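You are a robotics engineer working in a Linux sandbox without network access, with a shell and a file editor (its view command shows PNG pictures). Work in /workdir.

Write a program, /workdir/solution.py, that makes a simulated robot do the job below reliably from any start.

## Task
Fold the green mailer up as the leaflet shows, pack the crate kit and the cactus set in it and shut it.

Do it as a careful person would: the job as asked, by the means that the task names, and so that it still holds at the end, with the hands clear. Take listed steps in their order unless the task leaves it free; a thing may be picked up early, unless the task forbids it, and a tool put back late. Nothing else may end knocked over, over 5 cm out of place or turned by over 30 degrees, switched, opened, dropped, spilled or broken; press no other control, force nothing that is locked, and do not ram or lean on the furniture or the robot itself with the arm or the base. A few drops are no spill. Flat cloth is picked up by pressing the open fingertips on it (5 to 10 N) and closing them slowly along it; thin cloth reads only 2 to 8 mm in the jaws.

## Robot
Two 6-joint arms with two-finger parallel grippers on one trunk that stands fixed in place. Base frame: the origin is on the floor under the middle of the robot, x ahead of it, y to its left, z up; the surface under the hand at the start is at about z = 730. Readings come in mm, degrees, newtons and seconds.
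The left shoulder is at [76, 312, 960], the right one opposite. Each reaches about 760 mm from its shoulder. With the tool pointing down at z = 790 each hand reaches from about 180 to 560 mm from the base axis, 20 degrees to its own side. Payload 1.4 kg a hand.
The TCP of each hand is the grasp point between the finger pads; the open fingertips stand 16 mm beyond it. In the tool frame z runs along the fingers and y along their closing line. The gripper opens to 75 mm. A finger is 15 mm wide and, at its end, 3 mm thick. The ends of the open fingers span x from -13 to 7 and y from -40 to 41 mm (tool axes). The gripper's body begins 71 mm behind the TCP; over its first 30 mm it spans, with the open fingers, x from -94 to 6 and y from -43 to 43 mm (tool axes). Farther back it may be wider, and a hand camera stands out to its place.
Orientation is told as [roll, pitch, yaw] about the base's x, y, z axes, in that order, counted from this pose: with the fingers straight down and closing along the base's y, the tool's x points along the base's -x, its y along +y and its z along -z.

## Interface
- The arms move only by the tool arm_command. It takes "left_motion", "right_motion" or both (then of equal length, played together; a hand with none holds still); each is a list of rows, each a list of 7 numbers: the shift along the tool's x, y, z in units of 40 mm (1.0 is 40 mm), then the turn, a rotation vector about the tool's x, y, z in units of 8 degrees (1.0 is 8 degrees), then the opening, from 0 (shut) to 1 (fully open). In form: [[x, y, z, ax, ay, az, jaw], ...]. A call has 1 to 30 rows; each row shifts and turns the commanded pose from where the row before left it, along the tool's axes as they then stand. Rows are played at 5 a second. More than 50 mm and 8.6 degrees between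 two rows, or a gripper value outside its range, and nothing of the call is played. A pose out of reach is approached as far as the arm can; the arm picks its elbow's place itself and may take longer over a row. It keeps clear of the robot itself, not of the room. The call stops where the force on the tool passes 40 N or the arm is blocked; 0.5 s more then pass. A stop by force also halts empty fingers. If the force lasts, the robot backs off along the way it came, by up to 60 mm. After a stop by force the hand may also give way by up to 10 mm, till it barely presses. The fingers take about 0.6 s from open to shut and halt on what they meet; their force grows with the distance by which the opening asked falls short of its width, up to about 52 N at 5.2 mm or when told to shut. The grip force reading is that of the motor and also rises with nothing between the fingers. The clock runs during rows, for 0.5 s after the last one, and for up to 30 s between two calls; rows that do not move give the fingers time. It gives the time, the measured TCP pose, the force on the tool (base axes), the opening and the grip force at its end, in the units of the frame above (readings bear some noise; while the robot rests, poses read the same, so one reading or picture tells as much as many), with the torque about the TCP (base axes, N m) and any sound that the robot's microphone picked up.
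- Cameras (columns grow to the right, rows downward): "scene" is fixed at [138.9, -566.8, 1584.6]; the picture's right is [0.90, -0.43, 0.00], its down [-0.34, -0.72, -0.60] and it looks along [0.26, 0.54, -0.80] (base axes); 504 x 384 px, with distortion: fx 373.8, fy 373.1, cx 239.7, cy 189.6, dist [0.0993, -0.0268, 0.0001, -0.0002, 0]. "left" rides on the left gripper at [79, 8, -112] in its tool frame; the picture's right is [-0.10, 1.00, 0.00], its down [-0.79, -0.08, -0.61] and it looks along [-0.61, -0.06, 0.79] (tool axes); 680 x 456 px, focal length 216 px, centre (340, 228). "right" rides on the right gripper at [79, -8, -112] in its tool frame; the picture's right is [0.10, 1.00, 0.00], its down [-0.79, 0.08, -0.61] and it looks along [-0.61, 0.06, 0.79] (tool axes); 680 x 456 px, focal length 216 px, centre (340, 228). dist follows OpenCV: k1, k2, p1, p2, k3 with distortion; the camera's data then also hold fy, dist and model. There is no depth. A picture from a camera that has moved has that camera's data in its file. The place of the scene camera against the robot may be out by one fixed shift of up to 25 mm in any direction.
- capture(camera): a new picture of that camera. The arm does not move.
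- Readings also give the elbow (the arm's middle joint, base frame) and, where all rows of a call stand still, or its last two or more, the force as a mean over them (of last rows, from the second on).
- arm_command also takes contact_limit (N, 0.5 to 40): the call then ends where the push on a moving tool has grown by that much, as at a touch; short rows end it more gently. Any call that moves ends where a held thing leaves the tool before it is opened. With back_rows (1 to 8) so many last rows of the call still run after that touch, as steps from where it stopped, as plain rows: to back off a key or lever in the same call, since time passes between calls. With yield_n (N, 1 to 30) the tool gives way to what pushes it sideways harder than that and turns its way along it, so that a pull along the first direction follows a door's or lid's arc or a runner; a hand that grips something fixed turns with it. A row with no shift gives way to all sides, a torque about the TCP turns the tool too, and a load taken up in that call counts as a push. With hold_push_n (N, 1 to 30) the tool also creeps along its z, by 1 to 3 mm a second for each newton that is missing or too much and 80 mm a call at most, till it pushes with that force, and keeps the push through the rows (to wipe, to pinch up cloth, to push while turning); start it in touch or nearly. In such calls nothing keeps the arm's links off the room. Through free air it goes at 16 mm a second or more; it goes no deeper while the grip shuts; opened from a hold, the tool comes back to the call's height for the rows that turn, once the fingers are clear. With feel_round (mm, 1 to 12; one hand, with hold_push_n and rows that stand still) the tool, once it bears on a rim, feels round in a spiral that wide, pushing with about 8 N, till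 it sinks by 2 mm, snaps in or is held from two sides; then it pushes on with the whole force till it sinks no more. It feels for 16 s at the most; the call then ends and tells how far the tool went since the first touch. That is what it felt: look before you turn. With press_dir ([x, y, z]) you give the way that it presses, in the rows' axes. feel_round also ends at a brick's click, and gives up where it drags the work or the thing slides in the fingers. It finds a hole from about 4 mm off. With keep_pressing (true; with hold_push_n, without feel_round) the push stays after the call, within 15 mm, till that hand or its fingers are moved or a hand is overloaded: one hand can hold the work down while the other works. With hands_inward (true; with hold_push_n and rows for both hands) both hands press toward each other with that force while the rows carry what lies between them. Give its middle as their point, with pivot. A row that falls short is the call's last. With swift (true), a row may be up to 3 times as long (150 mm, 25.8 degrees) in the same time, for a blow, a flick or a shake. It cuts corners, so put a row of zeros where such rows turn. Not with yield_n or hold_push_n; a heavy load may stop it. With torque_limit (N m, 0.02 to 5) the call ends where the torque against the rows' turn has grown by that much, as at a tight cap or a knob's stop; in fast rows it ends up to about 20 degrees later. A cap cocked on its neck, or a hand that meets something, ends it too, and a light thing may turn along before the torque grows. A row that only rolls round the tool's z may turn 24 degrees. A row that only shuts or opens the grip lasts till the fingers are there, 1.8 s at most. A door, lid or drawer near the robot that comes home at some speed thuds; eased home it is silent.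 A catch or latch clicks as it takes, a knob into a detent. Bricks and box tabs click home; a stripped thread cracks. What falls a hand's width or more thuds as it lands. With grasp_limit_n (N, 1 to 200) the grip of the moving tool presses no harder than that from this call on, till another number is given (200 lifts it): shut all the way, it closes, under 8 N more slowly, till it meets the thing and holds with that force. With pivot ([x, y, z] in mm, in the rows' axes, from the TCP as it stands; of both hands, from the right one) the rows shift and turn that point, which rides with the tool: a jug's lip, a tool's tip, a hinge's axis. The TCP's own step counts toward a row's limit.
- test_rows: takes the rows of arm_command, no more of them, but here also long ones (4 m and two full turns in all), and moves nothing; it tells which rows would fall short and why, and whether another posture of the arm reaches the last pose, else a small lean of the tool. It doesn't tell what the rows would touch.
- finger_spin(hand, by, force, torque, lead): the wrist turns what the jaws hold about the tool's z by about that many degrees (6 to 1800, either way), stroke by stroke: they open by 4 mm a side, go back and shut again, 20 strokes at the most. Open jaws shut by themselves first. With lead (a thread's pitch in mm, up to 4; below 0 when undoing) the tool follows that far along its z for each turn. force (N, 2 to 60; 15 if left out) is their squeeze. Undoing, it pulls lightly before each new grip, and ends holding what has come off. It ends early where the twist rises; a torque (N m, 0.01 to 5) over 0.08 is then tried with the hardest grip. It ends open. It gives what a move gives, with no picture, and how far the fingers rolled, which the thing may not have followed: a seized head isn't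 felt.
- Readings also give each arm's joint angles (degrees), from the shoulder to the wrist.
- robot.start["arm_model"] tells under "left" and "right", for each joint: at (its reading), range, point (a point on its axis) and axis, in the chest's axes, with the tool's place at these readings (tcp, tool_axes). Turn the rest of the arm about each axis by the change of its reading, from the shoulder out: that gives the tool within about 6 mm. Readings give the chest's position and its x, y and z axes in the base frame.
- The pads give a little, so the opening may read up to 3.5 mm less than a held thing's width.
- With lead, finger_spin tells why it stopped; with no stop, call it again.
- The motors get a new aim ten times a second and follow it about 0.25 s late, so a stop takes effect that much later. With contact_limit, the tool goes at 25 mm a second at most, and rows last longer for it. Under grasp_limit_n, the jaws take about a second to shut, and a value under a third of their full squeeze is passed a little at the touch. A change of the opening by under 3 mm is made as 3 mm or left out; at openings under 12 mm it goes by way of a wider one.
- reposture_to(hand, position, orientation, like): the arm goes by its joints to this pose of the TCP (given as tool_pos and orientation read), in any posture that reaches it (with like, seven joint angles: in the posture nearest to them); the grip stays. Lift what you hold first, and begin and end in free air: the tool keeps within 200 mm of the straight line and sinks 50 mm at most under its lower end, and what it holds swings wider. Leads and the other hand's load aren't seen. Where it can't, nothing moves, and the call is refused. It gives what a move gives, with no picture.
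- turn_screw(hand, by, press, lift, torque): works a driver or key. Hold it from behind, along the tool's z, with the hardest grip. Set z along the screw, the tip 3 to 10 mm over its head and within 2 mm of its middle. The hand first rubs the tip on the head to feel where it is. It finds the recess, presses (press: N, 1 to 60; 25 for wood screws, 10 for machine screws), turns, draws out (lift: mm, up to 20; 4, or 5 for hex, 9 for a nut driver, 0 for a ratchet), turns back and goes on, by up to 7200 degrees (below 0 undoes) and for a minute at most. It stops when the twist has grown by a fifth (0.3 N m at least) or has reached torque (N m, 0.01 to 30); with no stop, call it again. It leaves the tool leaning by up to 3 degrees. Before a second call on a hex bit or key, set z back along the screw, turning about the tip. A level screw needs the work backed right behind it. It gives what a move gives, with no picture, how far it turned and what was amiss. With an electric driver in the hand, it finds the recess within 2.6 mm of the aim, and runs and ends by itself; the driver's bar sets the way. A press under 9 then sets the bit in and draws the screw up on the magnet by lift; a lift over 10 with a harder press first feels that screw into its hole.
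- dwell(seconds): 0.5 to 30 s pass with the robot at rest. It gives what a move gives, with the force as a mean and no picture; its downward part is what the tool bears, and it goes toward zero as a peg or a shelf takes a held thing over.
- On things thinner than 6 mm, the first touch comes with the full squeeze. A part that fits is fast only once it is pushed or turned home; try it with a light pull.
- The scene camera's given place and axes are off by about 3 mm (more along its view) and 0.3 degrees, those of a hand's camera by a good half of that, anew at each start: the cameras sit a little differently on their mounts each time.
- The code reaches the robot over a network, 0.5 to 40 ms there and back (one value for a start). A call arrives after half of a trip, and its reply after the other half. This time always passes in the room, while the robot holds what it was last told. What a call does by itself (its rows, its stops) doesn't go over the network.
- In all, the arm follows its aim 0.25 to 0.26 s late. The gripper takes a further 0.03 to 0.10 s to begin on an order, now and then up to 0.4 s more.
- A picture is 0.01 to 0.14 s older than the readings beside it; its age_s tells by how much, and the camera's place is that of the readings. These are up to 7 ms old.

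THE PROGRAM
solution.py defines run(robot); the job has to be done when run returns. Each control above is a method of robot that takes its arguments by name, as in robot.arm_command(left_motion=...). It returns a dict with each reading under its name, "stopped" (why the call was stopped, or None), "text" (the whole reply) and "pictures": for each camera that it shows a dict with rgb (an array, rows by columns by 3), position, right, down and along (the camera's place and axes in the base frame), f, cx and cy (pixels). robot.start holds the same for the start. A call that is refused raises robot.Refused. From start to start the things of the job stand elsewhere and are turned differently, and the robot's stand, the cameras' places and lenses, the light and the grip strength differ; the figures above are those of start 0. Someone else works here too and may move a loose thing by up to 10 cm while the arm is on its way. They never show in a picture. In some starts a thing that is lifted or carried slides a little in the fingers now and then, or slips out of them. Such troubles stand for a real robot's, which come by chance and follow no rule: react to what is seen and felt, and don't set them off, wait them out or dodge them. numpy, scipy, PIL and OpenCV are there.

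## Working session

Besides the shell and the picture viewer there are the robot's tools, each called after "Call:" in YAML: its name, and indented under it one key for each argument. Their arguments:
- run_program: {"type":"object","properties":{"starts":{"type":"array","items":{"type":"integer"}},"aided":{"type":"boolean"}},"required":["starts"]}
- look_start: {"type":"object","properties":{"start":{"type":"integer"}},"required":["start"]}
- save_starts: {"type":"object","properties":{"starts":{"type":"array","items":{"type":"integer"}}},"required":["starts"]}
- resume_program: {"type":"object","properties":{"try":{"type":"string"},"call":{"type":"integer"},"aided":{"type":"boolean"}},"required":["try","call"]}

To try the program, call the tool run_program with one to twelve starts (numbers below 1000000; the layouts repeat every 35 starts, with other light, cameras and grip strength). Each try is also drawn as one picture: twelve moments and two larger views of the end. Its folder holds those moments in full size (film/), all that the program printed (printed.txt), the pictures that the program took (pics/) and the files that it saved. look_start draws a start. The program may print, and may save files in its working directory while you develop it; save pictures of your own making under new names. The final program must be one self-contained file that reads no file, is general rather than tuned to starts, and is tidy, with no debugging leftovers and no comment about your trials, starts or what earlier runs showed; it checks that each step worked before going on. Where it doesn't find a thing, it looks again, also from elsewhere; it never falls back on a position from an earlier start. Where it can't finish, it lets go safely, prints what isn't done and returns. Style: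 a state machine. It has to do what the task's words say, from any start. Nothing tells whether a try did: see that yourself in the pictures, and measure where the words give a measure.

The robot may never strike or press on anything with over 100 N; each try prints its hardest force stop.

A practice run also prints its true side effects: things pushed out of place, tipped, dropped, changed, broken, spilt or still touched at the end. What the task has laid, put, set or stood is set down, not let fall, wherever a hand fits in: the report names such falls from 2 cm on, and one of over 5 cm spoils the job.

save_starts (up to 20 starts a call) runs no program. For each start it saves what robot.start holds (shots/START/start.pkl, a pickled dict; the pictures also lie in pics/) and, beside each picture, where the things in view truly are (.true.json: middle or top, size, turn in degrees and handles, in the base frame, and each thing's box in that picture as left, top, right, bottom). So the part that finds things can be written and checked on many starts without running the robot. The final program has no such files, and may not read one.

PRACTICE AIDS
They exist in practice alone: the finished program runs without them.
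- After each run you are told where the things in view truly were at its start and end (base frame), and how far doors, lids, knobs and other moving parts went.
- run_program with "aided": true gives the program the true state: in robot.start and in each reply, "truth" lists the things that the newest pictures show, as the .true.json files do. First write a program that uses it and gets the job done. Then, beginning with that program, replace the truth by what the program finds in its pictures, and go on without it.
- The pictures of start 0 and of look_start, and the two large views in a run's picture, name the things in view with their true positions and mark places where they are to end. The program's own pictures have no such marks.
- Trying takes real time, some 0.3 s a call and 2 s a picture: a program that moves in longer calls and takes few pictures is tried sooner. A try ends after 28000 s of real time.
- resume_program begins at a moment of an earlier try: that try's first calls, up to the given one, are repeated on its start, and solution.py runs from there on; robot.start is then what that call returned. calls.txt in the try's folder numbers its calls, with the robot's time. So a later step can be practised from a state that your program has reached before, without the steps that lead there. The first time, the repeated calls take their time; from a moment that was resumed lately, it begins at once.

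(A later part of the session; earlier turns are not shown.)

```bash
cd /workdir && cat src/g_7.py src/dev.py src/x.py b.sh t.sh; cat src/c_model.py
```

```text
    def recentre(self, goal):
        """Takes the mailer by its front wall and puts it back where it is worked on, if it has strayed."""
        off = self.box.place - goal
        if abs(off[0] - 2) < 17 and abs(off[1]) < 18 and abs(wrap(off[2])) < 7:
            return
        hand = self.left if off[1] > 0 else self.right
        self.hover(hand, {})
        self.take_wall(hand, 15)
        self.box.place = goal.copy()
        hand.go(self.wall_grip(hand, 15, 0, (0, 0, 1), speed=6), free=True)
        self.rig.settle(hand.side, within=1.5)
        self.let_go(hand)
        self.survey({})

    def survey(self, ranges):
        """With the hands away: finds the mailer and the creases named in `ranges`, from elsewhere if need be."""
        if self.observe(["left", "right", "scene"], ranges) < LIKELY:
            self.look_around()
            if self.observe(["left", "right", "scene"], ranges) < LIKELY:
                raise Trouble("the mailer is not in sight")

    def stand_clear(self):
        """Sets down and lets go of whatever is held, and takes both hands away."""
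        def attempt(move):
            try:
                move()
            except self.mishaps:
                pass

        for hand in (self.left, self.right):
            hand.arm.sync()
        if self.set_down:
            attempt(lambda: self.set_down[0].go(*self.set_down[1]))
            self.set_down = None
        busy = [hand for hand in (self.left, self.right) if not hand.parked()]
        for hand in busy:
            attempt(lambda: hand.go(Way(jaw=min(1.0, (hand.arm.gap + 32) / OPEN), rows=5), grasp_limit_n=200))
        for hand in busy:
            for _ in range(3):
                attempt(lambda: hand.go(hand.back(28)))
            attempt(lambda: hand.go(*hand.rise(130)))
            attempt(lambda: hand.park(0))

    def states(self):
        def folded(name, least):
            return lambda: self.box.angle[name] > least

        walls, lid = {"back": (60, 95), "front": (60, 92)}, {"lid": (-15, 25)}
        states = [State("find the blank", self.find), State("clear the way", self.clear_way),
                  State("slide the blank into place", lambda: self.bring(self.flat_place), {}),
                  State("fold the front wall", self.fold_front, {"front": (0, 105)}, folded("front", 72), 7),
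                  State("fold the back wall", self.fold_back, {"back": (-5, 105), "front": (50, 95), "lid": (-10, 30)}, folded("back", 70))]
        for side, end in (("right", "back"), ("left", "back"), ("left", "front"), ("right", "front")):
            name = "%s %s ear" % (side, end)
            states.append(State("fold the " + name, partial(self.fold_ear, side, end), {**walls, name: (-10, 115)}, folded(name, 76)))
        for side in ("right", "left"):
            outer = {side + " outer": (0, 95), **walls}
            states.append(State("raise the %s side" % side, partial(self.raise_side, side), outer, folded(side + " outer", 22)))
            states.append(State("roll the %s side" % side, partial(self.roll_side, side),
                                {**outer, side + " top": (0, 95), side + " inner": (0, 100)}, lambda side=side: side in self.locked))
        for pack in self.packs:
            states.append(State("pack the " + pack.name, partial(self.stow, pack), {}, lambda pack=pack: pack in self.packed, 5))
        states.append(State("fold the tuck", self.fold_tuck, {"tuck": (-15, 125), **lid}, folded("tuck", 30)))
        for side in ("right", "left"):
            name = side + " wing"
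            states.append(State("fold the " + name, partial(self.fold_wing, side), {name: (-15, 120), **lid}, folded(name, 84)))
        return states + [State("shut the lid", self.shut_lid, {"lid": (0, 94), "tuck": (20, 125)}, folded("lid", 82))]

    def pass_through(self, state):
        """Acts, looks, and acts again until the state's work is seen to be done; gives what went wrong, or None."""
        trouble, lost = None, False
        for attempt in range(state.tries):
            try:
                if lost:
                    self.survey(state.ranges)
                    if state.worked and state.worked():
                        return None
                if self.box.angle["back"] > 70:
                    self.recentre(self.home)
                if state.ranges is not None and len(self.locked) < 2:
                    self.keep_clear()
                state.action()
                if state.worked is None:
                    return None
                self.survey({k: span for k, span in state.ranges.items() if k.split()[0] not in self.locked or "wing" in k})
                if state.worked():
                    return None
                trouble, lost = "the card does not stay folded", False
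            except self.mishaps as mishap:
                trouble, lost = str(mishap), state.ranges is not None
                mishap_note(mishap)
                self.stand_clear()
            save("r%d" % self.rig.robot.n, self, "RETRY " + trouble)
        return trouble

    def work(self, first=0, last=99):
        states = self.states()
        for number, state in list(enumerate(states))[first:last]:
            save("s%d" % number, self, state.name)
            trouble = self.pass_through(state)
            if trouble:
                print("Not done: %s (%s)." % ("; ".join(s.name for s in states[number:]), trouble))
                log("GAVE UP")
                return
        save("end", self, "END")
        print("The mailer is packed and shut.")


# ======================= dev helpers
import pickle, time, os, json
np.set_printoptions(precision=1,suppress=True,linewidth=200)
LOGF=None;DRY=False;JOB=None
def log(*a):
    global LOGF
    if DRY: return
    if LOGF is None: LOGF=open('log.txt','a')
    print(*[f'{x:.2f}' if isinstance(x,float) else x for x in a],file=LOGF,flush=True)
SHORT={'front wall':('F','front'),'back wall':('B','back'),'lid':('lid','lid'),'tuck flap':('tuck','tuck')}
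for s_,c_ in(('left','L'),('right','R')):
    SHORT.update({s_+' '+a:(c_+b,s_+' '+c) for a,b,c in(('front ear','fe','front ear'),('back ear','be','back ear'),('outer wall','o','outer'),('wall top','t','top'),('inner wall','i','inner'),('lid wing','w','wing'))})
class Spy:
    def __init__(s,robot,n=0):
        s.robot=robot;s.n=n;s.start=robot.start;s.Refused=robot.Refused;s.truth={};s.told={};s.last='';s.fresh={};s.t=0;s.take(robot.start)
    def take(s,r):
        s.t=r.get('t',s.t)
        if r.get('truth'):
            s.fresh={t['name']:t for t in r['truth']};s.truth.update(s.fresh)
    def __getattr__(s,k):
        f=getattr(s.robot,k)
        def g(**kw):
            old=s.fresh;r=f(**kw);s.n+=1;s.take(r)
            if k=='capture' and s.last=='capture': s.fresh={**old,**s.fresh}
            s.last=k
            if k=='arm_command':
                ex=[l[:150] for l in r['text'].split('\n') if not l.startswith(('left_','right_','chest','t:')) and 'joints allow' not in l and 'stops so far' not in l]
                if ex: log('   #',s.n,ex)
            return r
        return g
    def now(s): return {v[1]:s.truth['green mailer '+k]['now'] for k,v in SHORT.items() if 'green mailer '+k in s.truth}
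    def angles(s):
        o=' '.join(f"{v[0]}={s.fresh['green mailer '+k]['now']:.0f}" for k,v in SHORT.items() if 'green mailer '+k in s.fresh and abs(s.fresh['green mailer '+k]['now']-s.told.get(k,0))>1.5)
        s.told.update({k:s.fresh['green mailer '+k]['now'] for k,v in SHORT.items() if v[0]+'=' in o})
        m=s.fresh.get('green mailer')
        return o+(f" |{m['centre'][0]:.0f},{m['centre'][1]:.0f},{m['yaw']:.0f}"+(f" tilt {m['tilt']}" if m['tilt'] else '') if m else '')
def reg():
    import sys,types
    m=types.ModuleType('sol');m.__dict__.update(globals());sys.modules['sol']=m
    for v in list(globals().values()):
        if isinstance(v,type) and v.__module__==__name__: v.__module__='sol'
def save(name,job,tag=''):
    if DRY: return
    reg();r=job.rig.robot;job.rig.robot=None;m=job.mishaps;job.mishaps=None;v=job.views;job.views=[]
    pickle.dump((job,r.n),open(f'ck_{name}.pkl','wb'));job.rig.robot=r;job.mishaps=m;job.views=v
    if r.t>1650: raise SystemError('too long')
    log('CK',name,tag,'call',r.n,'t',int(r.t),time.strftime('%H:%M'),'cpu',int(time.process_time()))
def load(path,robot):
    global JOB
    reg();JOB,n=pickle.load(open('/workdir/runs/'+path,'rb'))
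    JOB.rig.robot=Spy(robot,n);JOB.mishaps=(Trouble,robot.Refused);return JOB
def new(robot):
    global JOB
    JOB=Job(Spy(robot));return JOB
def note(*a,views=None,job=None,quiet=False,ranges=()):
    if DRY: return
    spy=JOB.rig.robot;t=spy.now()
    if views:
        b=JOB.box;reg()
        pickle.dump(([{k:x for k,x in v.__dict__.items() if k not in('green','mix','arm','shade')} for v in views],b.place,b.angle,t),open(f'ob_{spy.n:03d}.pkl','wb'))
    if quiet: return
    if job:
        b=job.box;fr=[v for k,v in SHORT.items() if 'green mailer '+k in spy.fresh]
        log(spy.n,*a,b.place,' '.join(f'{v[0]}~{b.angle[v[1]]:.0f}' for v in SHORT.values() if v[1] in ranges or v in fr and abs(b.angle[v[1]]-t[v[1]])>4),'::',spy.angles())
    else: log(spy.n,*a)
def rep(tag,*hs,finger=0):
    if DRY: return
    f=lambda x:'('+','.join(f'{v:.0f}' for v in x)+')'
    log(JOB.rig.robot.n,tag,*[f"{h.side[0]}:{f(h.where(finger))} e{f(h.flip*(h.box.R.T@(h.arm.pose()[0]-h.arm.aim()[0])))} F{f(h.flip*(h.box.R.T@h.arm.force))} g{h.arm.gap:.0f}" for h in hs],'::',JOB.rig.robot.angles())
def mishap_note(e):
    import traceback
    if DRY: raise e
    log('MISHAP',str(e)[:150],[x.name for x in traceback.extract_tb(e.__traceback__)[1:] if x.name not in('go','move','send','plan')][-3:])
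def cheat(job):
    if not DRY: job.box.angle.update(job.rig.robot.now())
def guard(f):
    def run(robot):
        try: f(robot)
        except Exception as e:
            if DRY: raise
            import traceback;log('EXC',repr(e)[:200],[f'{x.name}:{x.line[:50]}' for x in traceback.extract_tb(e.__traceback__)[1:] if x.name not in('go','move','send')][-3:])
    return run
def drift(job,tag=''):
    rig=job.rig;Q={s:[] for s in HANDS};A=rig.arm
    for sg in (1,-1):
        rig.send({s:[A[s].row_to(A[s].q_aim+sg*d) for d in (1.2,2.5,2.5,1.2,0,0)] for s in HANDS})
        for s in HANDS: Q[s].append(A[s].q.copy());A[s].way[:]=-sg
    f=lambda x:' '.join(f'{v:.2f}' for v in x)
    log('drift',tag,*[f"{s[0]}: {f(np.mean(Q[s],0)-A[s].q_aim)} half {f((Q[s][0]-Q[s][1])/2)}" for s in HANDS])
@guard
def run(robot):
    new(robot).work()
#!/bin/bash
cd /workdir/src; cat a_core.py b_view.py c_model.py c_pack.py d_cal.py e_hand.py f_job.py g_*.py dev.py ${1:-x.py} > ../solution.py 2>/dev/null; cd ..; python3 -m py_compile solution.py
#!/bin/bash
# t.sh FIRST [N]: tails of the logs from run FIRST on
cd /workdir; for d in runs/*; do n=$(basename $d | cut -d_ -f1); if [ $((10#$n)) -ge $1 ]; then echo "== $d"; grep "^CK" $d/log.txt | tail -1;  grep -v "^CK" $d/log.txt | tail -${2:-6} | cut -c1-${3:-200}; fi; done


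# ---------------------------------------------------------------- the mailer
# Box axes: u along the long side, v toward the lid, w up; the origin lies under the middle of the base.
CARD = 3.0
HALF_U, HALF_V = 83.2, 48.6  # the base's creases
EAR_U, WING_U = 80.0, 72.0
TOP_U, INNER_U, END_U = 141.3, 148.1, 204.5
FRONT_V, LID_V, TUCK_V, TIP_V = 106.0, 106.7, 200.3, 252.4
SIGN = {"left": -1, "right": 1}
SURE, LIKELY = 0.68, 0.5  # shares of the outline that fit a picture
OTHER = {"left": "right", "right": "left"}


def mirrored(half, flip):
    return half + [(u * flip[0], v * flip[1]) for u, v in half[::-1]]


def cut_pattern():
    """Each panel's parent, the way it lies from its crease, the crease's distance, and its outline."""
    tuck = [(67.5, TUCK_V), (67.5, 232.4), (64.8, 242.4), (57.5, 249.7), (47.5, TIP_V)]
    ear = [(EAR_U, 51.5), (120.5, 51.5), (124.8, 55.5), (124.8, 88), (99.5, 103), (EAR_U, 104)]
    wing = [(WING_U, 108.7), (82, 111), (92, 116.4), (100, 122.7), (109.5, 133), (121.2, 149), (121.2, 176.7),
            (WING_U, 194)]
    panels = {
        "base": (None, (0, 0), 0, mirrored([(HALF_U, -HALF_V), (HALF_U, HALF_V)], (-1, 1))),
        "front": ("base", (0, -1), HALF_V, mirrored([(EAR_U, -HALF_V), (EAR_U, -FRONT_V)], (-1, 1))),
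        "back": ("base", (0, 1), HALF_V, mirrored([(EAR_U, HALF_V), (EAR_U, LID_V)], (-1, 1))),
        "lid": ("back", (0, 1), LID_V, mirrored([(WING_U, LID_V), (WING_U, TUCK_V)], (-1, 1))),
        "tuck": ("lid", (0, 1), TUCK_V, mirrored(tuck, (-1, 1))),
    }
    for side, s in SIGN.items():
        for name, parent, crease, outline in (
                ("front ear", "front", EAR_U, [(u, -v) for u, v in ear]),
                ("back ear", "back", EAR_U, ear),
                ("wing", "lid", WING_U, wing),
                ("outer", "base", HALF_U, mirrored([(HALF_U, 49.8), (TOP_U, 49.8)], (1, -1))),
                ("top", side + " outer", TOP_U, mirrored([(TOP_U, 45.9), (INNER_U, 45.5)], (1, -1))),
                ("inner", side + " top", INNER_U, mirrored([(INNER_U, 45.5), (END_U, 42.6)], (1, -1)))):
            panels[side + " " + name] = (parent, (s, 0), crease, [(s * u, v) for u, v in outline])
    return panels


class Panel:
    """One flat piece of the blank, in the axes of the unfolded blank."""

    def __init__(self, name, parent, way, crease, outline):
        self.name, self.parent = name, parent
        self.way = vec(*way, 0)
        self.hinge, self.axis = self.way * crease + EZ * CARD / 2, np.cross(self.way, EZ)
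        self.corners = np.array(outline, float)
        self.sides = np.roll(self.corners, -1, 0) - self.corners
        self.normals = np.array([unit([d[1], -d[0]]) for d in self.sides])
        self.normals *= np.sign(self.normals[0] @ (self.corners[0] - self.corners.mean(0)))
        self.offsets = (self.normals * self.corners).sum(1)

    def holds(self, uv):
        return (uv @ self.normals.T < self.offsets).all(-1)

    def rim(self, panels):
        """Points along the outline, their outward normals, and whether the card is cut there."""
        rows = []
        for a, d, n in zip(self.corners, self.sides, self.normals):
            count = max(1, int(np.linalg.norm(d) / 4))
            rows += [[*(a + d * (k + 0.5) / count), 0, *n, 0] for k in range(count)]
        points, normals = np.array(rows)[:, :3], np.array(rows)[:, 3:]
        cut = ~np.any([p.holds((points + 0.8 * normals)[:, :2]) for p in panels], axis=0)
        plain = ~cut | (np.abs(points[:, :2]).min(1) > 12)  # all but the thumb notch and the tabs
        return points[plain], normals[plain], cut[plain]


PANELS = {name: Panel(name, *data) for name, data in cut_pattern().items()}
RIMS = {name: panel.rim(PANELS.values()) for name, panel in PANELS.items()}


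def lineage(name):
    return [name] + lineage(PANELS[name].parent) if PANELS[name].parent else []


class Mailer:
    """Where the mailer lies and how far each crease is folded."""

    def __init__(self, place, angles=None):
        self.place = np.array(place, float)
        self.angle = dict(angles or {name: 0.0 for name in PANELS})

    @property
    def R(self):
        return turn(EZ, self.place[2])

    def at(self, *uvw):
        return vec(*self.place[:2], TABLE_Z) + self.R @ vec(*uvw)

    def toward(self, *uvw):
        return self.R @ vec(*uvw)

    def local(self, point):
        return (point - self.at(0, 0, 0)) @ self.R

    def covers(self, point, margin):
        """Whether a panel that still lies flat comes within `margin` of a point."""
        ring = [self.local(point + margin * vec(cos(t), sin(t), 0))[:2] for t in range(0, 360, 20)]
        return any(panel.holds(np.array(ring)).any() for name, panel in PANELS.items()
                   if all(self.angle[k] < 45 for k in lineage(name)))

    def frames(self):
        out = {"base": (self.R, self.at(0, 0, 0))}
        for name, panel in PANELS.items():
            if panel.parent:
                R, p = out[panel.parent]
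                fold = turn(panel.axis, self.angle[name])
                out[name] = R @ fold, p + R @ (panel.hinge - fold @ panel.hinge)
        return out

    def depth(self, frames, origin, rays, levels):
        """How far along each ray the first panel is met."""
        nearest = np.full(len(rays), np.inf)
        for name, (R, p) in frames.items():
            o, d = (origin - p) @ R, rays @ R
            for w in levels:
                t = (w - o[2]) / (d[:, 2] + 1e-12)
                met = (t > 0) & (t < nearest) & PANELS[name].holds(o[:2] + t[:, None] * d[:, :2])
                nearest[met] = t[met]
        return nearest

    def outline(self, view, names=PANELS):
        """The rim points that this picture shows: panel, point, pixel, normal, and whether green should end there."""
        frames, parts = self.frames(), []
        for name in names:
            (R, p), (points, normals, cut) = frames[name], RIMS[name]
            face = CARD if (view.p - p) @ R[:, 2] > CARD / 2 else 0.0
            near, far = ((points + EZ * w) @ R.T + p for w in (face, CARD - face))
            facing = np.abs((view.p - near) @ R[:, 2]) > 0.12 * np.linalg.norm(view.p - near, axis=1)
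            parts.append((np.full(len(cut), list(PANELS).index(name)), near, far, normals @ R.T,
                          np.cross(normals, EZ) @ R.T, cut, facing))
        owner, near, far, out, along, cut, facing = (np.concatenate(x) for x in zip(*parts))
        uv = view.project(near)
        n = (view.project(near + along) - uv)[:, ::-1] * (1, -1)
        n /= np.linalg.norm(n, axis=1)[:, None] + 1e-9
        n *= np.sign(((view.project(near + out) - uv) * n).sum(1))[:, None]
        band = ((view.project(far) - uv) * n).sum(1)
        thick = ~cut & (band > 0)  # a fold's back is green as well
        near[thick], uv[thick] = far[thick], view.project(far[thick])
        z = (near - view.p) @ view.R[:, 2]
        ok = facing & (z > 20) & (sample(view.free, uv) > 0.99)
        owner, near, uv, n, band, cut, z = (x[ok] for x in (owner, near, uv, n, band, cut, z))
        ok = self.depth(frames, view.p, view.rays(uv), [CARD / 2]) > z - 4
        inside, close, beyond = (np.isfinite(self.depth(frames, view.p, view.rays(uv + k * n), [0.0, CARD]))
                                 for k in (-3.5, 2.0, 4.5))
        ends = (cut & (band > 1.6)) | ~(close | beyond)
        ok &= inside & (ends | cut)
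        return owner[ok], near[ok], uv[ok], n[ok], ends[ok]

    def matches(self, view, reach, names=PANELS):
        """Rim points with their panel, the pixels from there to the green's edge, and the way to it."""
        *rim, ends = self.outline(view, names)
        owner, points, uv, n = (x[ends] for x in rim)
        off, found = view.edges(uv, n, reach)
        return owner, points, np.where(found, off, np.inf), n

    def fit(self, views, loose=(), shift=10.0, names=PANELS, reaches=(12, 8, 5, 3, 2)):
        """Moves the place, the `loose` creases and, slightly, the cameras until the outline lies on the
        pictures' edges; gives the share of the outline that fits."""
        loose, own = list(loose), 3 + len(loose)
        spread = np.r_[shift, shift, shift / 3, [12.0] * len(loose), np.tile([1.2] * 3 + [0.5] * 3, len(views))]
        first = np.r_[self.place, [self.angle[k] for k in loose], np.zeros(6 * len(views))]
        moves = np.array([[k in lineage(name) for k in loose] for name in PANELS], bool)
        x = np.r_[first[:own], np.ravel([view.nudge for view in views])]
        for reach in reaches:
            frames, rows, errors = self.frames(), [], []
            for number, view in enumerate(views):
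                owner, points, off, n = self.matches(view, reach, names)
                pulls = [EX, EY, np.cross(EZ, points - self.at(0, 0, 0)) * np.radians(1)]
                for i, k in enumerate(loose):
                    (R, p), panel = frames[k], PANELS[k]
                    pulls.append(np.cross(R @ panel.axis, points - R @ panel.hinge - p)
                                 * np.radians(1) * moves[owner, i, None])
                pulls += [-EX, -EY, -EZ] + [np.cross(a, view.p - points) * np.radians(1) for a in (EX, EY, EZ)]
                uv, jac = view.project(points), np.zeros((len(n), len(x)))
                jac[:, np.r_[:own, own + 6 * number + np.arange(6)]] = np.column_stack(
                    [((view.project(points + d) - uv) * n).sum(1) for d in pulls])
                rows.append(jac)
                errors.append(off)
            off = np.concatenate(errors)
            jac, err, step = np.vstack(rows)[np.isfinite(off)], off[np.isfinite(off)], np.zeros(len(x))
            for _ in range(6):
                weight = 0.2 / (1 + ((err - jac @ step) / max(0.7, reach / 4)) ** 2)
                normal = jac.T @ (jac * weight[:, None]) + np.diag(spread ** -2.0)
                step = np.linalg.solve(normal, jac.T @ (err * weight) + (first - x) / spread ** 2)
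            x = x + step
            self.place = x[:3].copy()
            self.angle.update(zip(loose, x[3:]))
            for view, nudge in zip(views, x[own:].reshape(-1, 6)):
                view.mend(nudge)
        return (np.abs(err - jac @ step) < 1.5).sum() / max(len(off), 40)

    def support(self, view, names):
        """How many rim points of these panels lie on an edge in the picture, less those that do not."""
        _, _, uv, n, ends = self.outline(view, names)
        off, found = view.edges(uv[ends], n[ends], 4)
        return (1.75 * found * np.exp(-off ** 2 / 8) - 0.75).sum() + (1.5 * view.contrast(uv[~ends], n[~ends]) - 0.6).sum()

    def scan(self, views, name, low, high):
        """Tries one crease's angles; keeps the best and gives how many rim points speak for it."""
        names = [k for k in PANELS if name in lineage(k)]
        angles, scores = np.arange(low, high + 0.1, 2.0 if len(names) > 2 else 3.0), []
        for angle in angles:
            self.angle[name] = angle
            scores.append(sum(self.support(view, names) for view in views))
        self.angle[name] = angles[np.argmax(scores)]
        return max(scores)

    def track(self, views, ranges, shift):
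        """Finds the place and the creases that lie somewhere in their ranges; gives the share that fits."""
        steady = [k for k in PANELS if not set(lineage(k)) & set(ranges)]
        for names in (steady, PANELS):
            self.fit(views, (), shift, names)
            for name, span in ranges.items():
                self.scan(views, name, *span)
        return self.fit(views, ranges, shift, reaches=(4, 3, 2))

    def cover(self, views, places):
        """For each place: how well the mailer's shape covers green and leaves the rest free."""
        own = Mailer((0, 0, 0), self.angle).frames()
        grid = np.mgrid[-208:209:13, -104:254:13].reshape(2, -1).T + 0.1
        body = np.vstack([np.pad(grid[PANELS[name].holds(grid)], ((0, 0), (0, 1))) @ R.T + p + R[:, 2] * CARD / 2
                          for name, (R, p) in own.items()])
        c, s = np.cos(np.radians(places[:, 2:])), np.sin(np.radians(places[:, 2:]))
        points = np.stack([places[:, :1] + c * body[:, 0] - s * body[:, 1],
                           places[:, 1:2] + s * body[:, 0] + c * body[:, 1], 0 * c + body[:, 2]], -1)
        return sum(sample(np.clip((view.green - GREEN) * 40, -1, 1) * view.free, view.project(points)).mean(1)
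                   for view in views)

    def search(self, views, span, spin):
        """Looks for the mailer within `span` mm and `spin` degrees of its last place."""
        step = max(span / 12, 4.0)
        while step > 2:
            ks, turns = np.arange(-span, span + 1, step), np.arange(-spin, spin + 0.1, step / 2)
            places = self.place + np.stack(np.meshgrid(ks, ks, turns), -1).reshape(-1, 3)
            scores = np.concatenate([self.cover(views, part) for part in np.array_split(places, len(places) // 2000 + 1)])
            self.place = places[scores.argmax()]
            span, spin, step = step * 1.5, step * 0.75, step / 2.5
        return scores.max()

    def locate(self, views, ranges, shift, enough):
        """Tracks the mailer, searching ever wider while the outline does not fit; gives the share that fits."""
        guesses = [{name: angle} for name in list(ranges)[:1] for angle in np.linspace(*ranges[name], 6)] or [{}]
        best = (-1.0, None)
        for span, guess in [(0, {})] + [(span, guess) for span in (40, 110) for guess in guesses]:
            trial = Mailer(self.place, {**self.angle, **guess})
            for view in views:
                view.mend(np.zeros(6))
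            if span:
                trial.search(views, span, span / 4)
            share = trial.track(views, ranges, 10 if span else shift)
            if share > best[0] + 0.02:
                best = share, trial
            if share > enough:
                break
        if best[0] > LIKELY:
            self.place, self.angle = best[1].place, best[1].angle
        return best[0]
```

```bash
cd /workdir && cat src/b_view.py src/c_pack.py src/d_cal.py; cat ed.py; cat tmp/feas.py; ls runs | tail -30; nproc
```

```text
# ---------------------------------------------------------------- pictures
class View:
    """A picture with its camera; a hand's camera is placed by the arm's calibration."""

    def __init__(self, name, picture, arms, mend=None):
        self.name = name
        self.rgb = np.asarray(picture["rgb"])
        self.f = vec(picture["f"], picture.get("fy", picture["f"]))
        self.centre = vec(picture["cx"], picture["cy"])
        self.dist = np.asarray(picture.get("dist", np.zeros(5)), float)
        u, _, vt = np.linalg.svd(np.column_stack([picture[k] for k in ("right", "down", "along")]))
        self.R, self.p = u @ vt, np.array(picture["position"], float)
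        self.arm = arm = arms.get(name)
        if arm is not None:
            tcp, tool = arm.read_pose
            self.mount = tool.T @ self.R, tool.T @ (self.p - tcp)
            self.q, self.way = arm.q.copy(), arm.way.copy()
            self.torque = arm.weight_torque(self.q)
            self.R, self.p = self.placed(arm.cal)
        elif mend is not None:
            self.R, self.p = mend[0] @ self.R, self.p + mend[1]
        self.nudge = np.zeros(6)
        self.free = self.unhidden(arms)
        f = self.rgb.astype(np.float32)
        self.green = cv2.GaussianBlur((f[..., 1] - f[..., 0]) / (f.sum(-1) + 20), (0, 0), 0.7)
        self.mix = f[..., 1] - 0.85 * f[..., 0]
        self.shade = cv2.GaussianBlur(np.log(f.sum(-1) + 30), (0, 0), 0.7)

    def placed(self, cal):
        tcp, tool = self.arm.fk(self.q + self.arm.slack(self.q, self.way, cal, self.torque))
        return tool @ rotv(np.radians(cal[9:12])) @ self.mount[0], tcp + tool @ (self.mount[1] + cal[6:9])

    def mend(self, nudge):
        """Shifts (mm) and turns (degrees) the camera by `nudge` from where it was placed."""
        step, self.nudge = nudge - self.nudge, nudge
        self.R, self.p = rotv(np.radians(step[3:])) @ self.R, self.p + step[:3]

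    def unhidden(self, arms):
        """1 where the robot itself does not hide the scene."""
        mask = np.ones(self.rgb.shape[:2], np.uint8)
        for arm in arms.values():
            for hull in arm.hulls(whole=arm is not self.arm):
                hull = hull[(hull - self.p) @ self.R[:, 2] > 8]
                if len(hull) > 2:
                    uv = np.clip(self.project(hull), -3000, 3000).astype(np.int32)
                    cv2.fillConvexPoly(mask, cv2.convexHull(uv), 0)
        return cv2.erode(mask, np.ones((7, 7), np.uint8), borderValue=0).astype(np.float32)

    def project(self, points, R=None, p=None):
        c = (points - (self.p if p is None else p)) @ (self.R if R is None else R)
        xy = c[..., :2] / np.maximum(c[..., 2:], 1.0)
        if self.dist.any():
            r2 = np.minimum((xy * xy).sum(-1, keepdims=True), 2.0)
            xy = xy * (1 + self.dist[0] * r2 + self.dist[1] * r2 * r2)
        return xy * self.f + self.centre

    def rays(self, uv):
        seen = xy = (uv - self.centre) / self.f
        for _ in range(4 * self.dist.any()):
            r2 = np.minimum((xy * xy).sum(-1, keepdims=True), 2.0)
            xy = seen / (1 + self.dist[0] * r2 + self.dist[1] * r2 * r2)
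        return np.concatenate([xy, np.ones_like(xy[..., :1])], -1) @ self.R.T

    def on_plane(self, uv, z):
        rays = self.rays(uv)
        return self.p + rays * ((z - self.p[2]) / np.minimum(rays[..., 2:], -1e-3))

    def edges(self, uv, normal, reach):
        """Pixels along each normal to where the green ends, and whether it does."""
        s = np.arange(-reach - 3, reach + 3.01, 0.5)
        line = uv[:, None] + s[None, :, None] * normal[:, None]
        g = sample(self.green, line)
        before, after = g[:, :-12], np.minimum.reduce([g[:, k:len(s) - 12 + k] for k in (8, 10, 12)])
        valid = (before > GREEN) & (after < 0.45 * before) & (sample(self.free, line)[:, 6:-6] > 0.99)
        score = valid * (g[:, 4:-8] - g[:, 8:-4]) * (1 - 0.4 * np.abs(s[6:-6]) / reach)
        k, rows = score.argmax(1), np.arange(len(uv))[:, None]
        window = sample(self.mix, line)[rows, k[:, None] + np.arange(13)]
        window[:, 6:] = np.minimum.accumulate(window[:, 6:], axis=1)
        share = (window - window[:, -1:]) / np.maximum(window[:, :1] - window[:, -1:], 1e-3)
        return s[k] + 0.5 * (np.clip(share, 0, 1).sum(1) - 0.5), score.max(1) > 0.02

    def contrast(self, uv, normal):
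        """From 0 to 1: how plainly card stands out against card at these pixels, by its shade or its cut edge."""
        line = uv[:, None] + np.arange(-3, 3.1)[None, :, None] * normal[:, None]
        shade, green = sample(self.shade, line), sample(self.green, line)
        step = np.abs(shade[:, 3:] - shade[:, :-3])[:, 1:-1].max(1)
        dip = np.minimum(green[:, 0], green[:, -1]) - green[:, 2:-1].min(1)
        return np.clip(np.maximum(step / 0.08, dip / 0.025) - 0.3, 0, 1)


GREEN = 0.05  # the least green index of the card


def sample(image, uv):
    flat = np.clip(uv, -9, 9999).astype(np.float32).reshape(-1, 2)
    rows = np.pad(flat, ((0, -len(flat) % 1000 or 1000), (0, 0))).reshape(-1, 1000, 2)
    return cv2.remap(image, rows, None, cv2.INTER_LINEAR).ravel()[:len(flat)].reshape(uv.shape[:-1])


# ---------------------------------------------------------------- the two things to pack
TALL = 17.0
WHITE, WOOD, TAN, GREY = (205, 200, 190), (100, 72, 52), (175, 150, 95), (150, 145, 138)
ORANGE, PINK = (160, 78, 34), (170, 52, 105)


def tones(rgb):
    """Lightness and two colour balances, which shade and exposure only shift."""
    r, g, b = np.moveaxis(np.log(np.asarray(rgb, np.float32) + 12), -1, 0)
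    return np.stack([g, 1.5 * (r - g), 2.0 * (b - g)], -1)


class Pack:
    """A flat carton, known by its label: patches (half width, from, to, colour) on white."""

    def __init__(self, name, side, length, width, patches):
        self.name, self.side, self.half, self.patches = name, side, vec(length, width) / 2, patches
        self.place, self.level = None, TABLE_Z

    def at(self, x=0.0, y=0.0, z=0.0):
        return vec(*self.place[:2], self.level + z) + turn(EZ, self.place[2]) @ vec(x, y, 0)

    def label(self, xy, slant, level):
        """The tones seen at points of the top's plane along rays of this slant, and which points count."""
        top, *sides = ((np.abs(xy + k * TALL * slant) < self.half).all(-1) for k in (0, 0.3, 0.6, 0.95))
        side = np.any(sides, axis=0)
        rgb = np.where(top[..., None], WHITE, np.where(side[..., None], 0.6 * vec(*self.patches[0][3]), WOOD))
        for half, low, high, colour in self.patches:
            rgb[(np.abs(xy[..., 0]) < half) & (xy[..., 1] > low) & (xy[..., 1] < high)] = colour
        near = (np.abs(xy) < self.half + 7).all(-1)
        return tones(rgb), near if level == TABLE_Z else near & (top | side)

    def likeness(self, view, image, place, level):
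        """How well the label, laid at this place, agrees with a picture's tones."""
        xy = np.mgrid[-49:49.1:1.5, -33:33.1:1.5].reshape(2, -1).T
        middle, R = vec(*place[:2], level + TALL), turn(EZ, place[2])
        ray = (middle - view.p) @ R
        drawn, near = self.label(xy, ray[:2] / -ray[2], level)
        uv = view.project(middle + np.pad(xy[near], ((0, 0), (0, 1))) @ R.T)
        weight = sample(view.free, uv)[:, None] + 1e-6
        a, b = (x - (x * weight).sum(0) / weight.sum() for x in (drawn[near], np.stack([sample(c, uv) for c in image], -1)))
        return (a * b * weight).sum() / np.sqrt((a * a * weight).sum() * (b * b * weight).sum() + 1e-9) * min(1.0, weight.mean() / 0.6)

    def pallor(self, view, lightness, place):
        """The share of the label's surroundings that is as light as the label; on the table there is none."""
        xy = np.mgrid[-70:70.1:3, -54:54.1:3].reshape(2, -1).T
        beyond = (np.abs(xy) - self.half).max(1)
        seen = sample(lightness, view.project(vec(*place[:2], TABLE_Z + TALL) + np.pad(xy, ((0, 0), (0, 1))) @ turn(EZ, place[2]).T))
        return (seen[(beyond > 6) & (beyond < 22)] > np.percentile(seen[beyond < -2], 85) - 0.3).mean()

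    def candidates(self, view, image, centre, span, level):
        """The places within `span` of the centre that look most like the label."""
        ks = np.arange(-span - 57, span + 58, 3.0)
        grid = np.stack(np.meshgrid(centre[0] + ks, centre[1] + ks, [level + TALL], indexing="ij"), -1)[:, :, 0]
        uv = view.project(grid)
        flat = np.stack([cv2.GaussianBlur(sample(c, uv), (0, 0), 0.7) for c in image], -1)
        best, yaws = np.zeros(flat.shape[:2]), np.zeros(flat.shape[:2])
        for yaw in range(0, 360, 10):
            drawn, near = self.label(np.moveaxis(np.mgrid[-57:58:3, -57:58:3], 0, -1) @ turn(EZ, yaw)[:2, :2], np.zeros(2), level)
            near = near.astype(np.float32)
            drawn = (drawn - drawn[near > 0].mean(0)) * near[..., None]
            spread = cv2.filter2D((flat ** 2).sum(-1), -1, near) - (cv2.filter2D(flat, -1, near) ** 2).sum(-1) / near.sum()
            score = sum(cv2.filter2D(flat[..., c], -1, drawn[..., c]) for c in range(3))
            score /= np.sqrt((drawn ** 2).sum() * (np.maximum(spread, 0) + 0.03 * near.sum()))
            yaws[score > best] = yaw
            best = np.maximum(best, score)
        best *= (sample(view.free, uv) > 0.5) * np.pad(np.ones((len(ks) - 38,) * 2), 19)
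        peaks = np.argwhere((best == cv2.dilate(best, np.ones((11, 11)))) & (best > 0.3))
        return [vec(*grid[i, j, :2], yaws[i, j]) for i, j in sorted(peaks, key=lambda p: -best[tuple(p)])[:4]]

    def find(self, view, centre, span, level=TABLE_Z):
        """Looks for the label near a place; keeps and tells whether it is found."""
        image = [cv2.GaussianBlur(np.ascontiguousarray(c), (0, 0), 0.6) for c in np.moveaxis(tones(view.rgb), -1, 0)]

        def refine(first):
            return minimize(lambda place: -self.likeness(view, image, place, level), first, method="Nelder-Mead",
                            options={"initial_simplex": first + 4 * np.eye(4, 3, -1), "xatol": 0.2, "fatol": 0.002})

        fits = [refine(first) for first in self.candidates(view, image, centre, span, level)]
        # a coloured side face can pass for the label's strip, so each fit is also tried half a turn round
        fits += [refine(fit.x + turn(EZ, fit.x[2]) @ vec(0, -9, 180)) for fit in fits if -fit.fun > 0.5]
        scores = [-fit.fun - 0.5 * (level == TABLE_Z and self.pallor(view, image[0], fit.x)) for fit in fits]
        self.scores = sorted(scores)[::-1]
        if not fits or max(scores) < (0.7 if level == TABLE_Z else 0.62):
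            return False
        self.place, self.level = fits[np.argmax(scores)].x, level
        return True


PACK_ROLL = 20.0


def packs():
    return (Pack("crate kit", "left", 84, 52, [(42, 15.6, 26, ORANGE), (17, -4, 14, TAN), (20, -15, -7, (180, 135, 105)), (20, -23, -17, GREY)]),
            Pack("cactus set", "right", 56, 46, [(28, 13.8, 23, PINK), (18, -5, 9, (165, 160, 130)), (20, -14, -6, (185, 125, 145)),
                                        (19, -20, -15, GREY)]))


# ---------------------------------------------------------------- calibration on the flat blank
def lock_on(view, box, shift=50.0, tilt=10.0):
    """Moves the view's camera until the outline fits; gives the matched points in the box's axes."""
    first_R, first_p = view.R, view.p
    x, spread = np.zeros(6), np.repeat([shift, np.radians(tilt)], 3)
    for reach in (20, 12, 6, 3, 2):
        _, points, off, n = box.matches(view, reach)
        found = np.isfinite(off)
        points, n = points[found], n[found]
        target = view.project(points) + off[found, None] * n
        if len(points) < 30:
            return None

        def misfit(y):
            err = ((view.project(points, rotv(y[3:]) @ first_R, first_p + y[:3]) - target) * n).sum(1)
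            return np.r_[err, y / spread]

        fit = least_squares(misfit, x, loss="cauchy", f_scale=max(0.5, reach / 5), x_scale=spread, max_nfev=12)
        x = fit.x
        view.R, view.p = rotv(x[3:]) @ first_R, first_p + x[:3]
    good = np.abs(fit.fun[:-6]) < 1.0
    if good.sum() < max(40, 0.5 * len(off)):
        return None
    return box.local(points[good]), target[good], n[good]


def calibrate(arms, shots, touches, place):
    """Fits both arms and the blank's place to pictures and touches; gives the place and the misfit in pixels."""
    part = {"left": slice(0, 24), "right": slice(24, 48)}

    def misfit(x):
        out = [(x[:48] - np.tile(CAL_MEAN, 2)) / np.tile(CAL_SPREAD, 2)]
        box = Mailer(x[48:])
        for side, q, way, height in touches:
            tcp, tool = arms[side].fk(q + arms[side].slack(q, way, x[part[side]]))
            out.append([(tcp[2] + TIP * tool[2, 2] - height) / 0.4])
        for view, (points, target, n) in shots:
            uv = view.project(points @ box.R.T + box.at(0, 0, 0), *view.placed(x[part[view.name]]))
            out.append(((uv - target) * n).sum(1) * 4 / np.sqrt(len(n)))
        return np.concatenate(out)

    fit = least_squares(misfit, np.r_[arms["left"].cal, arms["right"].cal, place],
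                        x_scale=np.r_[np.tile(CAL_SPREAD, 2), np.ones(3)], max_nfev=8)
    for side in HANDS:
        arms[side].cal = fit.x[part[side]]
    return fit.x[48:], np.sqrt((fit.fun[48 + len(touches):] ** 2).sum() / len(shots)) / 4
def sub(f,a,b,n=1):
    s=open('/workdir/src/'+f).read();assert a in s,(f,a);open('/workdir/src/'+f,'w').write(s.replace(a,b) if n==0 else s.replace(a,b,n))
def cut(f,a,z,b):
    """replace from a up to (not including) z"""
    s=open('/workdir/src/'+f).read();i=s.index(a);k=s.index(z,i) if z else len(s);open('/workdir/src/'+f,'w').write(s[:i]+b+s[k:])
exec(open('/workdir/tmp/lib.py').read())
import traceback,multiprocessing as mp
DRY=True;Rig.anchor=Rig.wait=Rig.look=lambda s,n:None;Rig.settle=lambda s,*a,**k:None;Job.observe=lambda *a,**k:1.0;Job.check_grip=lambda *a,**k:None;Job.bring=lambda *a:None
def mv(self,left=(),right=(),free=False,**o):
    plans={s:self.plan(self.arm[s],w) for s,w in zip(HANDS,(left,right)) if w};cl=(np.zeros((1,3)),['x'])
    n=max(len(p) for p in plans.values())
    for k in range(n):
        for s,p in plans.items():
            if k<len(p): a=self.arm[s];a.row(*p[k]);a.q=a.q_aim;a.gap=max(9,a.jaw*75 or JOB.__dict__[s].gap)
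        if k%2==0 or k==n-1: W[:]=np.minimum(W,clear(self,cl)[0][:5])
    self.sounds.append('click')
Rig.move=mv
def one(p):
    global JOB,W
    JOB=j=job(0,(*p,-90));j.home=vec(*p,-90);b=j.box;out=[];j.flat_place=vec(*p,-90)
    def stow(side):
        h=j.pair(side)[0];j.take=lambda p:h;j.spot=lambda *a:True;j.stow(None)
    steps=[('front',j.fold_front),('raise',j.raise_back),('set',j.set_back)]+[(s[0]+e[0]+'ear',lambda s=s,e=e:j.fold_ear(s,e)) for s,e in(('right','back'),('left','back'),('left','front'),('right','front'))]
    steps+=[(s[0]+f.__name__[:4],lambda s=s,f=f:f(s)) for s in('right','left') for f in (j.raise_side,j.roll_side)]+[(s[0]+'stow',lambda s=s:stow(s)) for s in HANDS]+[('tuck',j.fold_tuck)]+[(s[0]+'wing',lambda s=s:j.fold_wing(s)) for s in HANDS]+[('shut',j.shut_lid)]
    for name,f in steps:
        W=np.full(5,99.)
        for h in(j.left,j.right):
            a=h.arm;a.q=a.q_aim=a.solve(vec(270,a.sign*380,900),DOWN);a.cmd=a.fk(a.q)
        try: f()
        except Trouble as e: out.append(f'{name}:X{str(e)[4]}'+str(np.round(b.local(vec(*map(float,str(e).split('[')[1][:-1].split())))).astype(int).tolist()).replace(' ',''));continue
        bad=[f'{k}{x:.0f}' for k,x,l in zip(('arms','hands','table','joint','plank'),W,(15,5,3,3,8)) if x<l]
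        if bad: out.append(name+':'+','.join(bad))
    return f'{p} '+' '.join(out)
with mp.Pool(8) as P: print('\n'.join(P.map(one,eval(sys.argv[1]))))
069_start0
070_start0
071_start0
072_start11
072_start27
072_start35
073_start72
073_start75
073_start76
073_start79
073_start81
073_start83
073_start84
073_start97
074_start97
075_start11
076_start76
077_start0
078_start106
078_start107
078_start109
078_start111
078_start113
078_start116
078_start118
078_start119
078_start125
078_start130
078_start132
078_start133
2
```

View /workdir/start0/pics/000_scene.png

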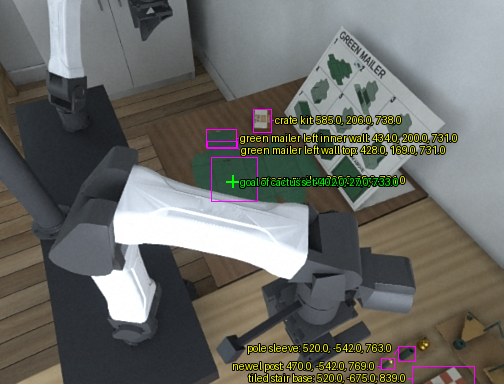

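```bash
cd /workdir && for d in runs/078_*; do echo "== $d"; awk '/^CK s3/{f=1} /^CK s4/{f=0} f' $d/log.txt | grep -v "^CK" | grep -E "pinch|rolled|seen|MISHAP|#" | cut -c1-140 | head -16; done
```

```text
== runs/078_start106
84 seen r 0.92 [362.6  -3.6 -90.2]  ::  |367,-11,-91
88 pinch 6.6 r:(62,-45,4) e(3,-3,-1) F(5,-4,22) g62 ::  |365,-11,-92
89 rolled r:(57,-41,3) e(-1,17,-20) F(2,-2,14) g16 :: F=9 |371,-9,-92
91 seen r 0.88 [366.1  -1.  -90.8] F~10 ::  |371,-9,-92
108 seen lrs 0.89 [372.   -2.5 -90.9] F~80 :: Lfe=-1 Rfe=-1 |371,-9,-92
== runs/078_start107
70 seen r 0.90 [377.5   4.  -90.3]  ::  |382,6,-89
73 pinch 7.2 r:(61,-41,3) e(3,1,-2) F(2,-6,19) g67 ::  |382,6,-90
74 rolled r:(59,-42,3) e(1,20,-22) F(1,1,14) g8 :: F=18 |387,7,-90
76 seen r 0.89 [382.2   4.4 -90.3] F~17 :: F=16 |388,7,-90
93 seen lrs 0.90 [383.2   3.2 -90.1] F~81 :: F=82 Lfe=-1 Rfe=-1 |388,7,-90
== runs/078_start109
68 seen r 0.90 [387.3  -5.6 -88.4]  ::  |391,-2,-87
73 pinch 8.6 r:(60,-39,3) e(2,-1,-3) F(2,-7,18) g69 ::  |390,-2,-87
74 rolled r:(59,-38,2) e(1,3,-7) F(3,-10,18) g59 :: F=44 |393,-2,-87
77 seen r 0.89 [389.9  -4.5 -88. ] F~21 :: F=21 |394,-2,-87
94 seen lrs 0.94 [390.1  -7.4 -87.8] F~82 :: F=83 Lfe=-1 Rfe=-1 |394,-2,-87
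== runs/078_start111
84 seen r 0.91 [385.3  -1.7 -91.1]  ::  |390,-7,-92
87 pinch 4.4 r:(60,-43,4) e(2,-1,-2) F(2,-7,18) g64 ::  |390,-7,-92
88 rolled r:(58,-37,3) e(-0,4,-5) F(3,-9,17) g60 :: F=48 |391,-6,-92
91 seen r 0.89 [386.8  -1.1 -91.5] F~23 :: F=23 |391,-6,-92
108 seen lrs 0.94 [388.5  -1.5 -91.4] F~82 :: F=83 Lfe=-1 Rfe=-1 |391,-6,-92
== runs/078_start113
91 seen r 0.91 [366.4  -9.3 -90.1]  ::  |368,-10,-90
96 pinch 17.8 r:(58,-41,4) e(-0,-1,-1) F(4,-9,22) g65 ::  |368,-10,-90
97 rolled r:(55,-40,4) e(-3,3,-7) F(2,-7,17) g53 :: F=40 |376,-9,-91
100 seen r 0.89 [375.4  -6.9 -90.8] F~18 :: F=18 |379,-8,-91
117 seen lrs 0.91 [377.4  -7.4 -90.6] F~82 :: F=83 Lfe=-1 Rfe=-1 |379,-8,-91
== runs/078_start116
== runs/078_start118
123 seen r 0.92 [352.3   4.5 270. ]  ::  |363,12,-88
127 pinch 4.9 r:(61,-46,3) e(3,-4,-1) F(2,-4,20) g64 ::  |361,12,-88
128 rolled r:(59,-42,3) e(1,19,-21) F(2,-3,12) g10 ::  |360,13,-89
130 seen r 0.90 [350.5   4.9 269.7] F~1 ::  |360,13,-89
MISHAP the front wall does not lift ['fold_front', 'peel_front']
140 seen lrs 0.88 [353.5   4.3 269.9] F~-0 ::  |360,13,-89
142 seen r 0.92 [350.5   4.2 269.7]  ::  |360,13,-89
146 pinch 9.8 r:(62,-48,4) e(4,-5,-0) F(2,-4,22) g62 ::  |358,13,-89
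147 rolled r:(60,-43,1) e(2,3,-11) F(2,-4,11) g47 :: F=11 |363,14,-89
149 seen r 0.91 [354.    5.4 270. ] F~12 ::  |364,13,-88
166 seen lrs 0.90 [358.1   3.9 270.8] F~81 :: F=82 Lfe=-1 Rfe=-1 |365,13,-88
== runs/078_start119
120 seen r 0.92 [401.3  -0.2 -89.3]  ::  |390,12,-87
126 pinch 4.7 r:(60,-39,3) e(3,1,-3) F(3,-8,20) g66 ::  |390,12,-87
127 rolled r:(59,-34,3) e(1,6,-5) F(2,-4,19) g62 :: F=49 |391,12,-87
130 seen r 0.90 [401.5   0.4 -89.3] F~24 :: F=24 |391,12,-87
147 seen lrs 0.94 [402.8  -1.2 -89. ] F~81 :: Lfe=-1 Rfe=-1 |391,12,-87
== runs/078_start125
70 seen r 0.10 [406.9   7.7 -89.8]  ::  |391,15,-88
   # 74 ["right hand out of reach, approached as far as the arm can: row 8 (row 8: the arm would meet the robot's body; short by 17.0 mm and
MISHAP a move was cut short: row 8 (row 8: the arm would meet the robot's body; short by 17.0 mm and 3.0 degrees) ['fold_front', 'peel_front
84 seen lrs 0.57 [408.5  11.4 -90.1] F~-1 ::  |395,19,-89
86 seen r 0.22 [408.5  11.4 -90.1]  ::  |395,19,-89
   # 91 ["right hand out of reach, approached as far as the arm can: row 3 (row 3: the arm would meet the robot's body; short by 11.0 mm and
MISHAP a move was cut short: row 3 (row 3: the arm would meet the robot's body; short by 11.0 mm and 2.0 degrees) ['fold_front', 'peel_front
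   # 92 ["right hand out of reach, approached as far as the arm can: row 1 (row 1: the arm would meet the robot's body; short by 3.0 mm and 
101 seen lrs 0.59 [409.1  10.9 -90.1] F~-1 ::  |395,19,-89
103 seen r 0.18 [409.1  10.9 -90.1]  ::  |395,19,-89
   # 105 ["right hand out of reach, approached as far as the arm can: row 4 (row 4: the arm would meet the robot's body; short by 18.0 mm an
MISHAP a move was cut short: row 4 (row 4: the arm would meet the robot's body; short by 18.0 mm and 3.0 degrees) ['fold_front', 'peel_front
   # 106 ["right hand out of reach, approached as far as the arm can: row 1 (row 1: the arm would meet the robot's body; short by 4.0 mm and
   # 107 ["right hand out of reach, approached as far as the arm can: row 1 (row 1: the arm would meet the robot's body; short by 7.0 mm and
115 seen lrs 0.58 [408.7  11.  -90.1] F~-1 ::  |395,19,-89
117 seen r 0.21 [408.7  11.  -90.1]  ::  |395,19,-89
== runs/078_start130
76 seen r 0.93 [370.5   9.  -90.4]  ::  |370,4,-92
82 pinch 5.4 r:(57,-40,4) e(1,2,-2) F(2,-6,17) g64 ::  |370,4,-92
83 rolled r:(51,-30,4) e(-7,29,-20) F(2,-6,14) g12 ::  |384,8,-92
85 seen r 0.89 [383.4  13.6 -90.2] F~-0 ::  |384,8,-92
MISHAP the front wall does not lift ['fold_front', 'peel_front']
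95 seen lrs 0.94 [386.4  13.4 -90.3] F~-1 ::  |384,8,-92
97 seen r 0.93 [383.9  13.3 -90.2]  ::  |384,8,-92
100 pinch 14.2 r:(59,-41,3) e(2,1,-2) F(3,-7,18) g62 ::  |385,9,-92
101 rolled r:(44,-21,3) e(-13,38,-21) F(1,-2,14) g12 ::  |410,17,-92
103 seen r 0.85 [404.3  18.9 -90.5] F~1 ::  |405,13,-92
MISHAP the front wall does not lift ['fold_front', 'peel_front']
113 seen lrs 0.95 [406.8  18.8 -90.5] F~-1 ::  |405,13,-92
122 seen r 0.93 [379.6   4.6 -90.4]  ::  |379,0,-92
128 pinch 11.2 r:(58,-41,4) e(0,1,-2) F(5,-10,19) g61 ::  |381,0,-92
129 rolled r:(51,-32,4) e(-7,33,-23) F(1,-3,11) g0 ::  |392,4,-92
131 seen r 0.90 [392.4   9.9 -91. ] F~1 ::  |392,4,-92
== runs/078_start132
76 seen r 0.90 [394.9   2.3 -90.6]  ::  |405,7,-89
80 pinch 11.3 r:(60,-45,4) e(1,-2,-1) F(2,-7,19) g63 ::  |404,7,-89
81 rolled r:(62,-42,2) e(3,0,-8) F(1,-8,17) g56 :: F=44 |407,7,-89
84 seen r 0.91 [397.1   1.9 -91.2] F~21 :: F=20 |408,7,-89
101 seen lrs 0.94 [398.5  -0.5 -90.8] F~82 :: F=83 Lfe=-1 Rfe=-1 |408,7,-89
== runs/078_start133
77 seen r 0.91 [355.7  -0.8 -90.3]  ::  |350,-3,-91
81 pinch 5.0 r:(60,-43,3) e(3,-3,-1) F(5,-5,20) g68 ::  |347,-2,-91
82 rolled r:(56,-36,3) e(-2,16,-14) F(3,-8,17) g32 ::  |354,0,-91
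84 seen r 0.86 [359.6   3.  -90.4] F~1 ::  |354,0,-91
MISHAP the front wall does not lift ['fold_front', 'peel_front']
94 seen lrs 0.93 [361.2   3.2 -90.6] F~-1 ::  |354,0,-91
96 seen r 0.92 [359.2   2.2 -90.4]  ::  |354,0,-91
102 pinch 5.0 r:(60,-46,3) e(3,-4,-1) F(3,-6,21) g64 ::  |352,0,-91
103 rolled r:(56,-39,4) e(-1,15,-16) F(3,-7,13) g26 ::  |355,2,-91
105 seen r 0.86 [360.8   4.7 -90.3] F~1 ::  |355,2,-91
MISHAP the front wall does not lift ['fold_front', 'peel_front']
115 seen lrs 0.93 [362.4   4.8 -90.5] F~-1 ::  |355,2,-91
117 seen r 0.91 [360.8   3.6 -90.3]  ::  |355,2,-91
123 pinch 5.8 r:(60,-45,3) e(2,-4,-1) F(2,-6,19) g63 ::  |353,2,-91
124 rolled r:(55,-35,4) e(-3,18,-15) F(3,-7,16) g28 ::  |362,5,-91
126 seen r 0.87 [367.3   8.5 -90.2] F~1 ::  |362,5,-91
```

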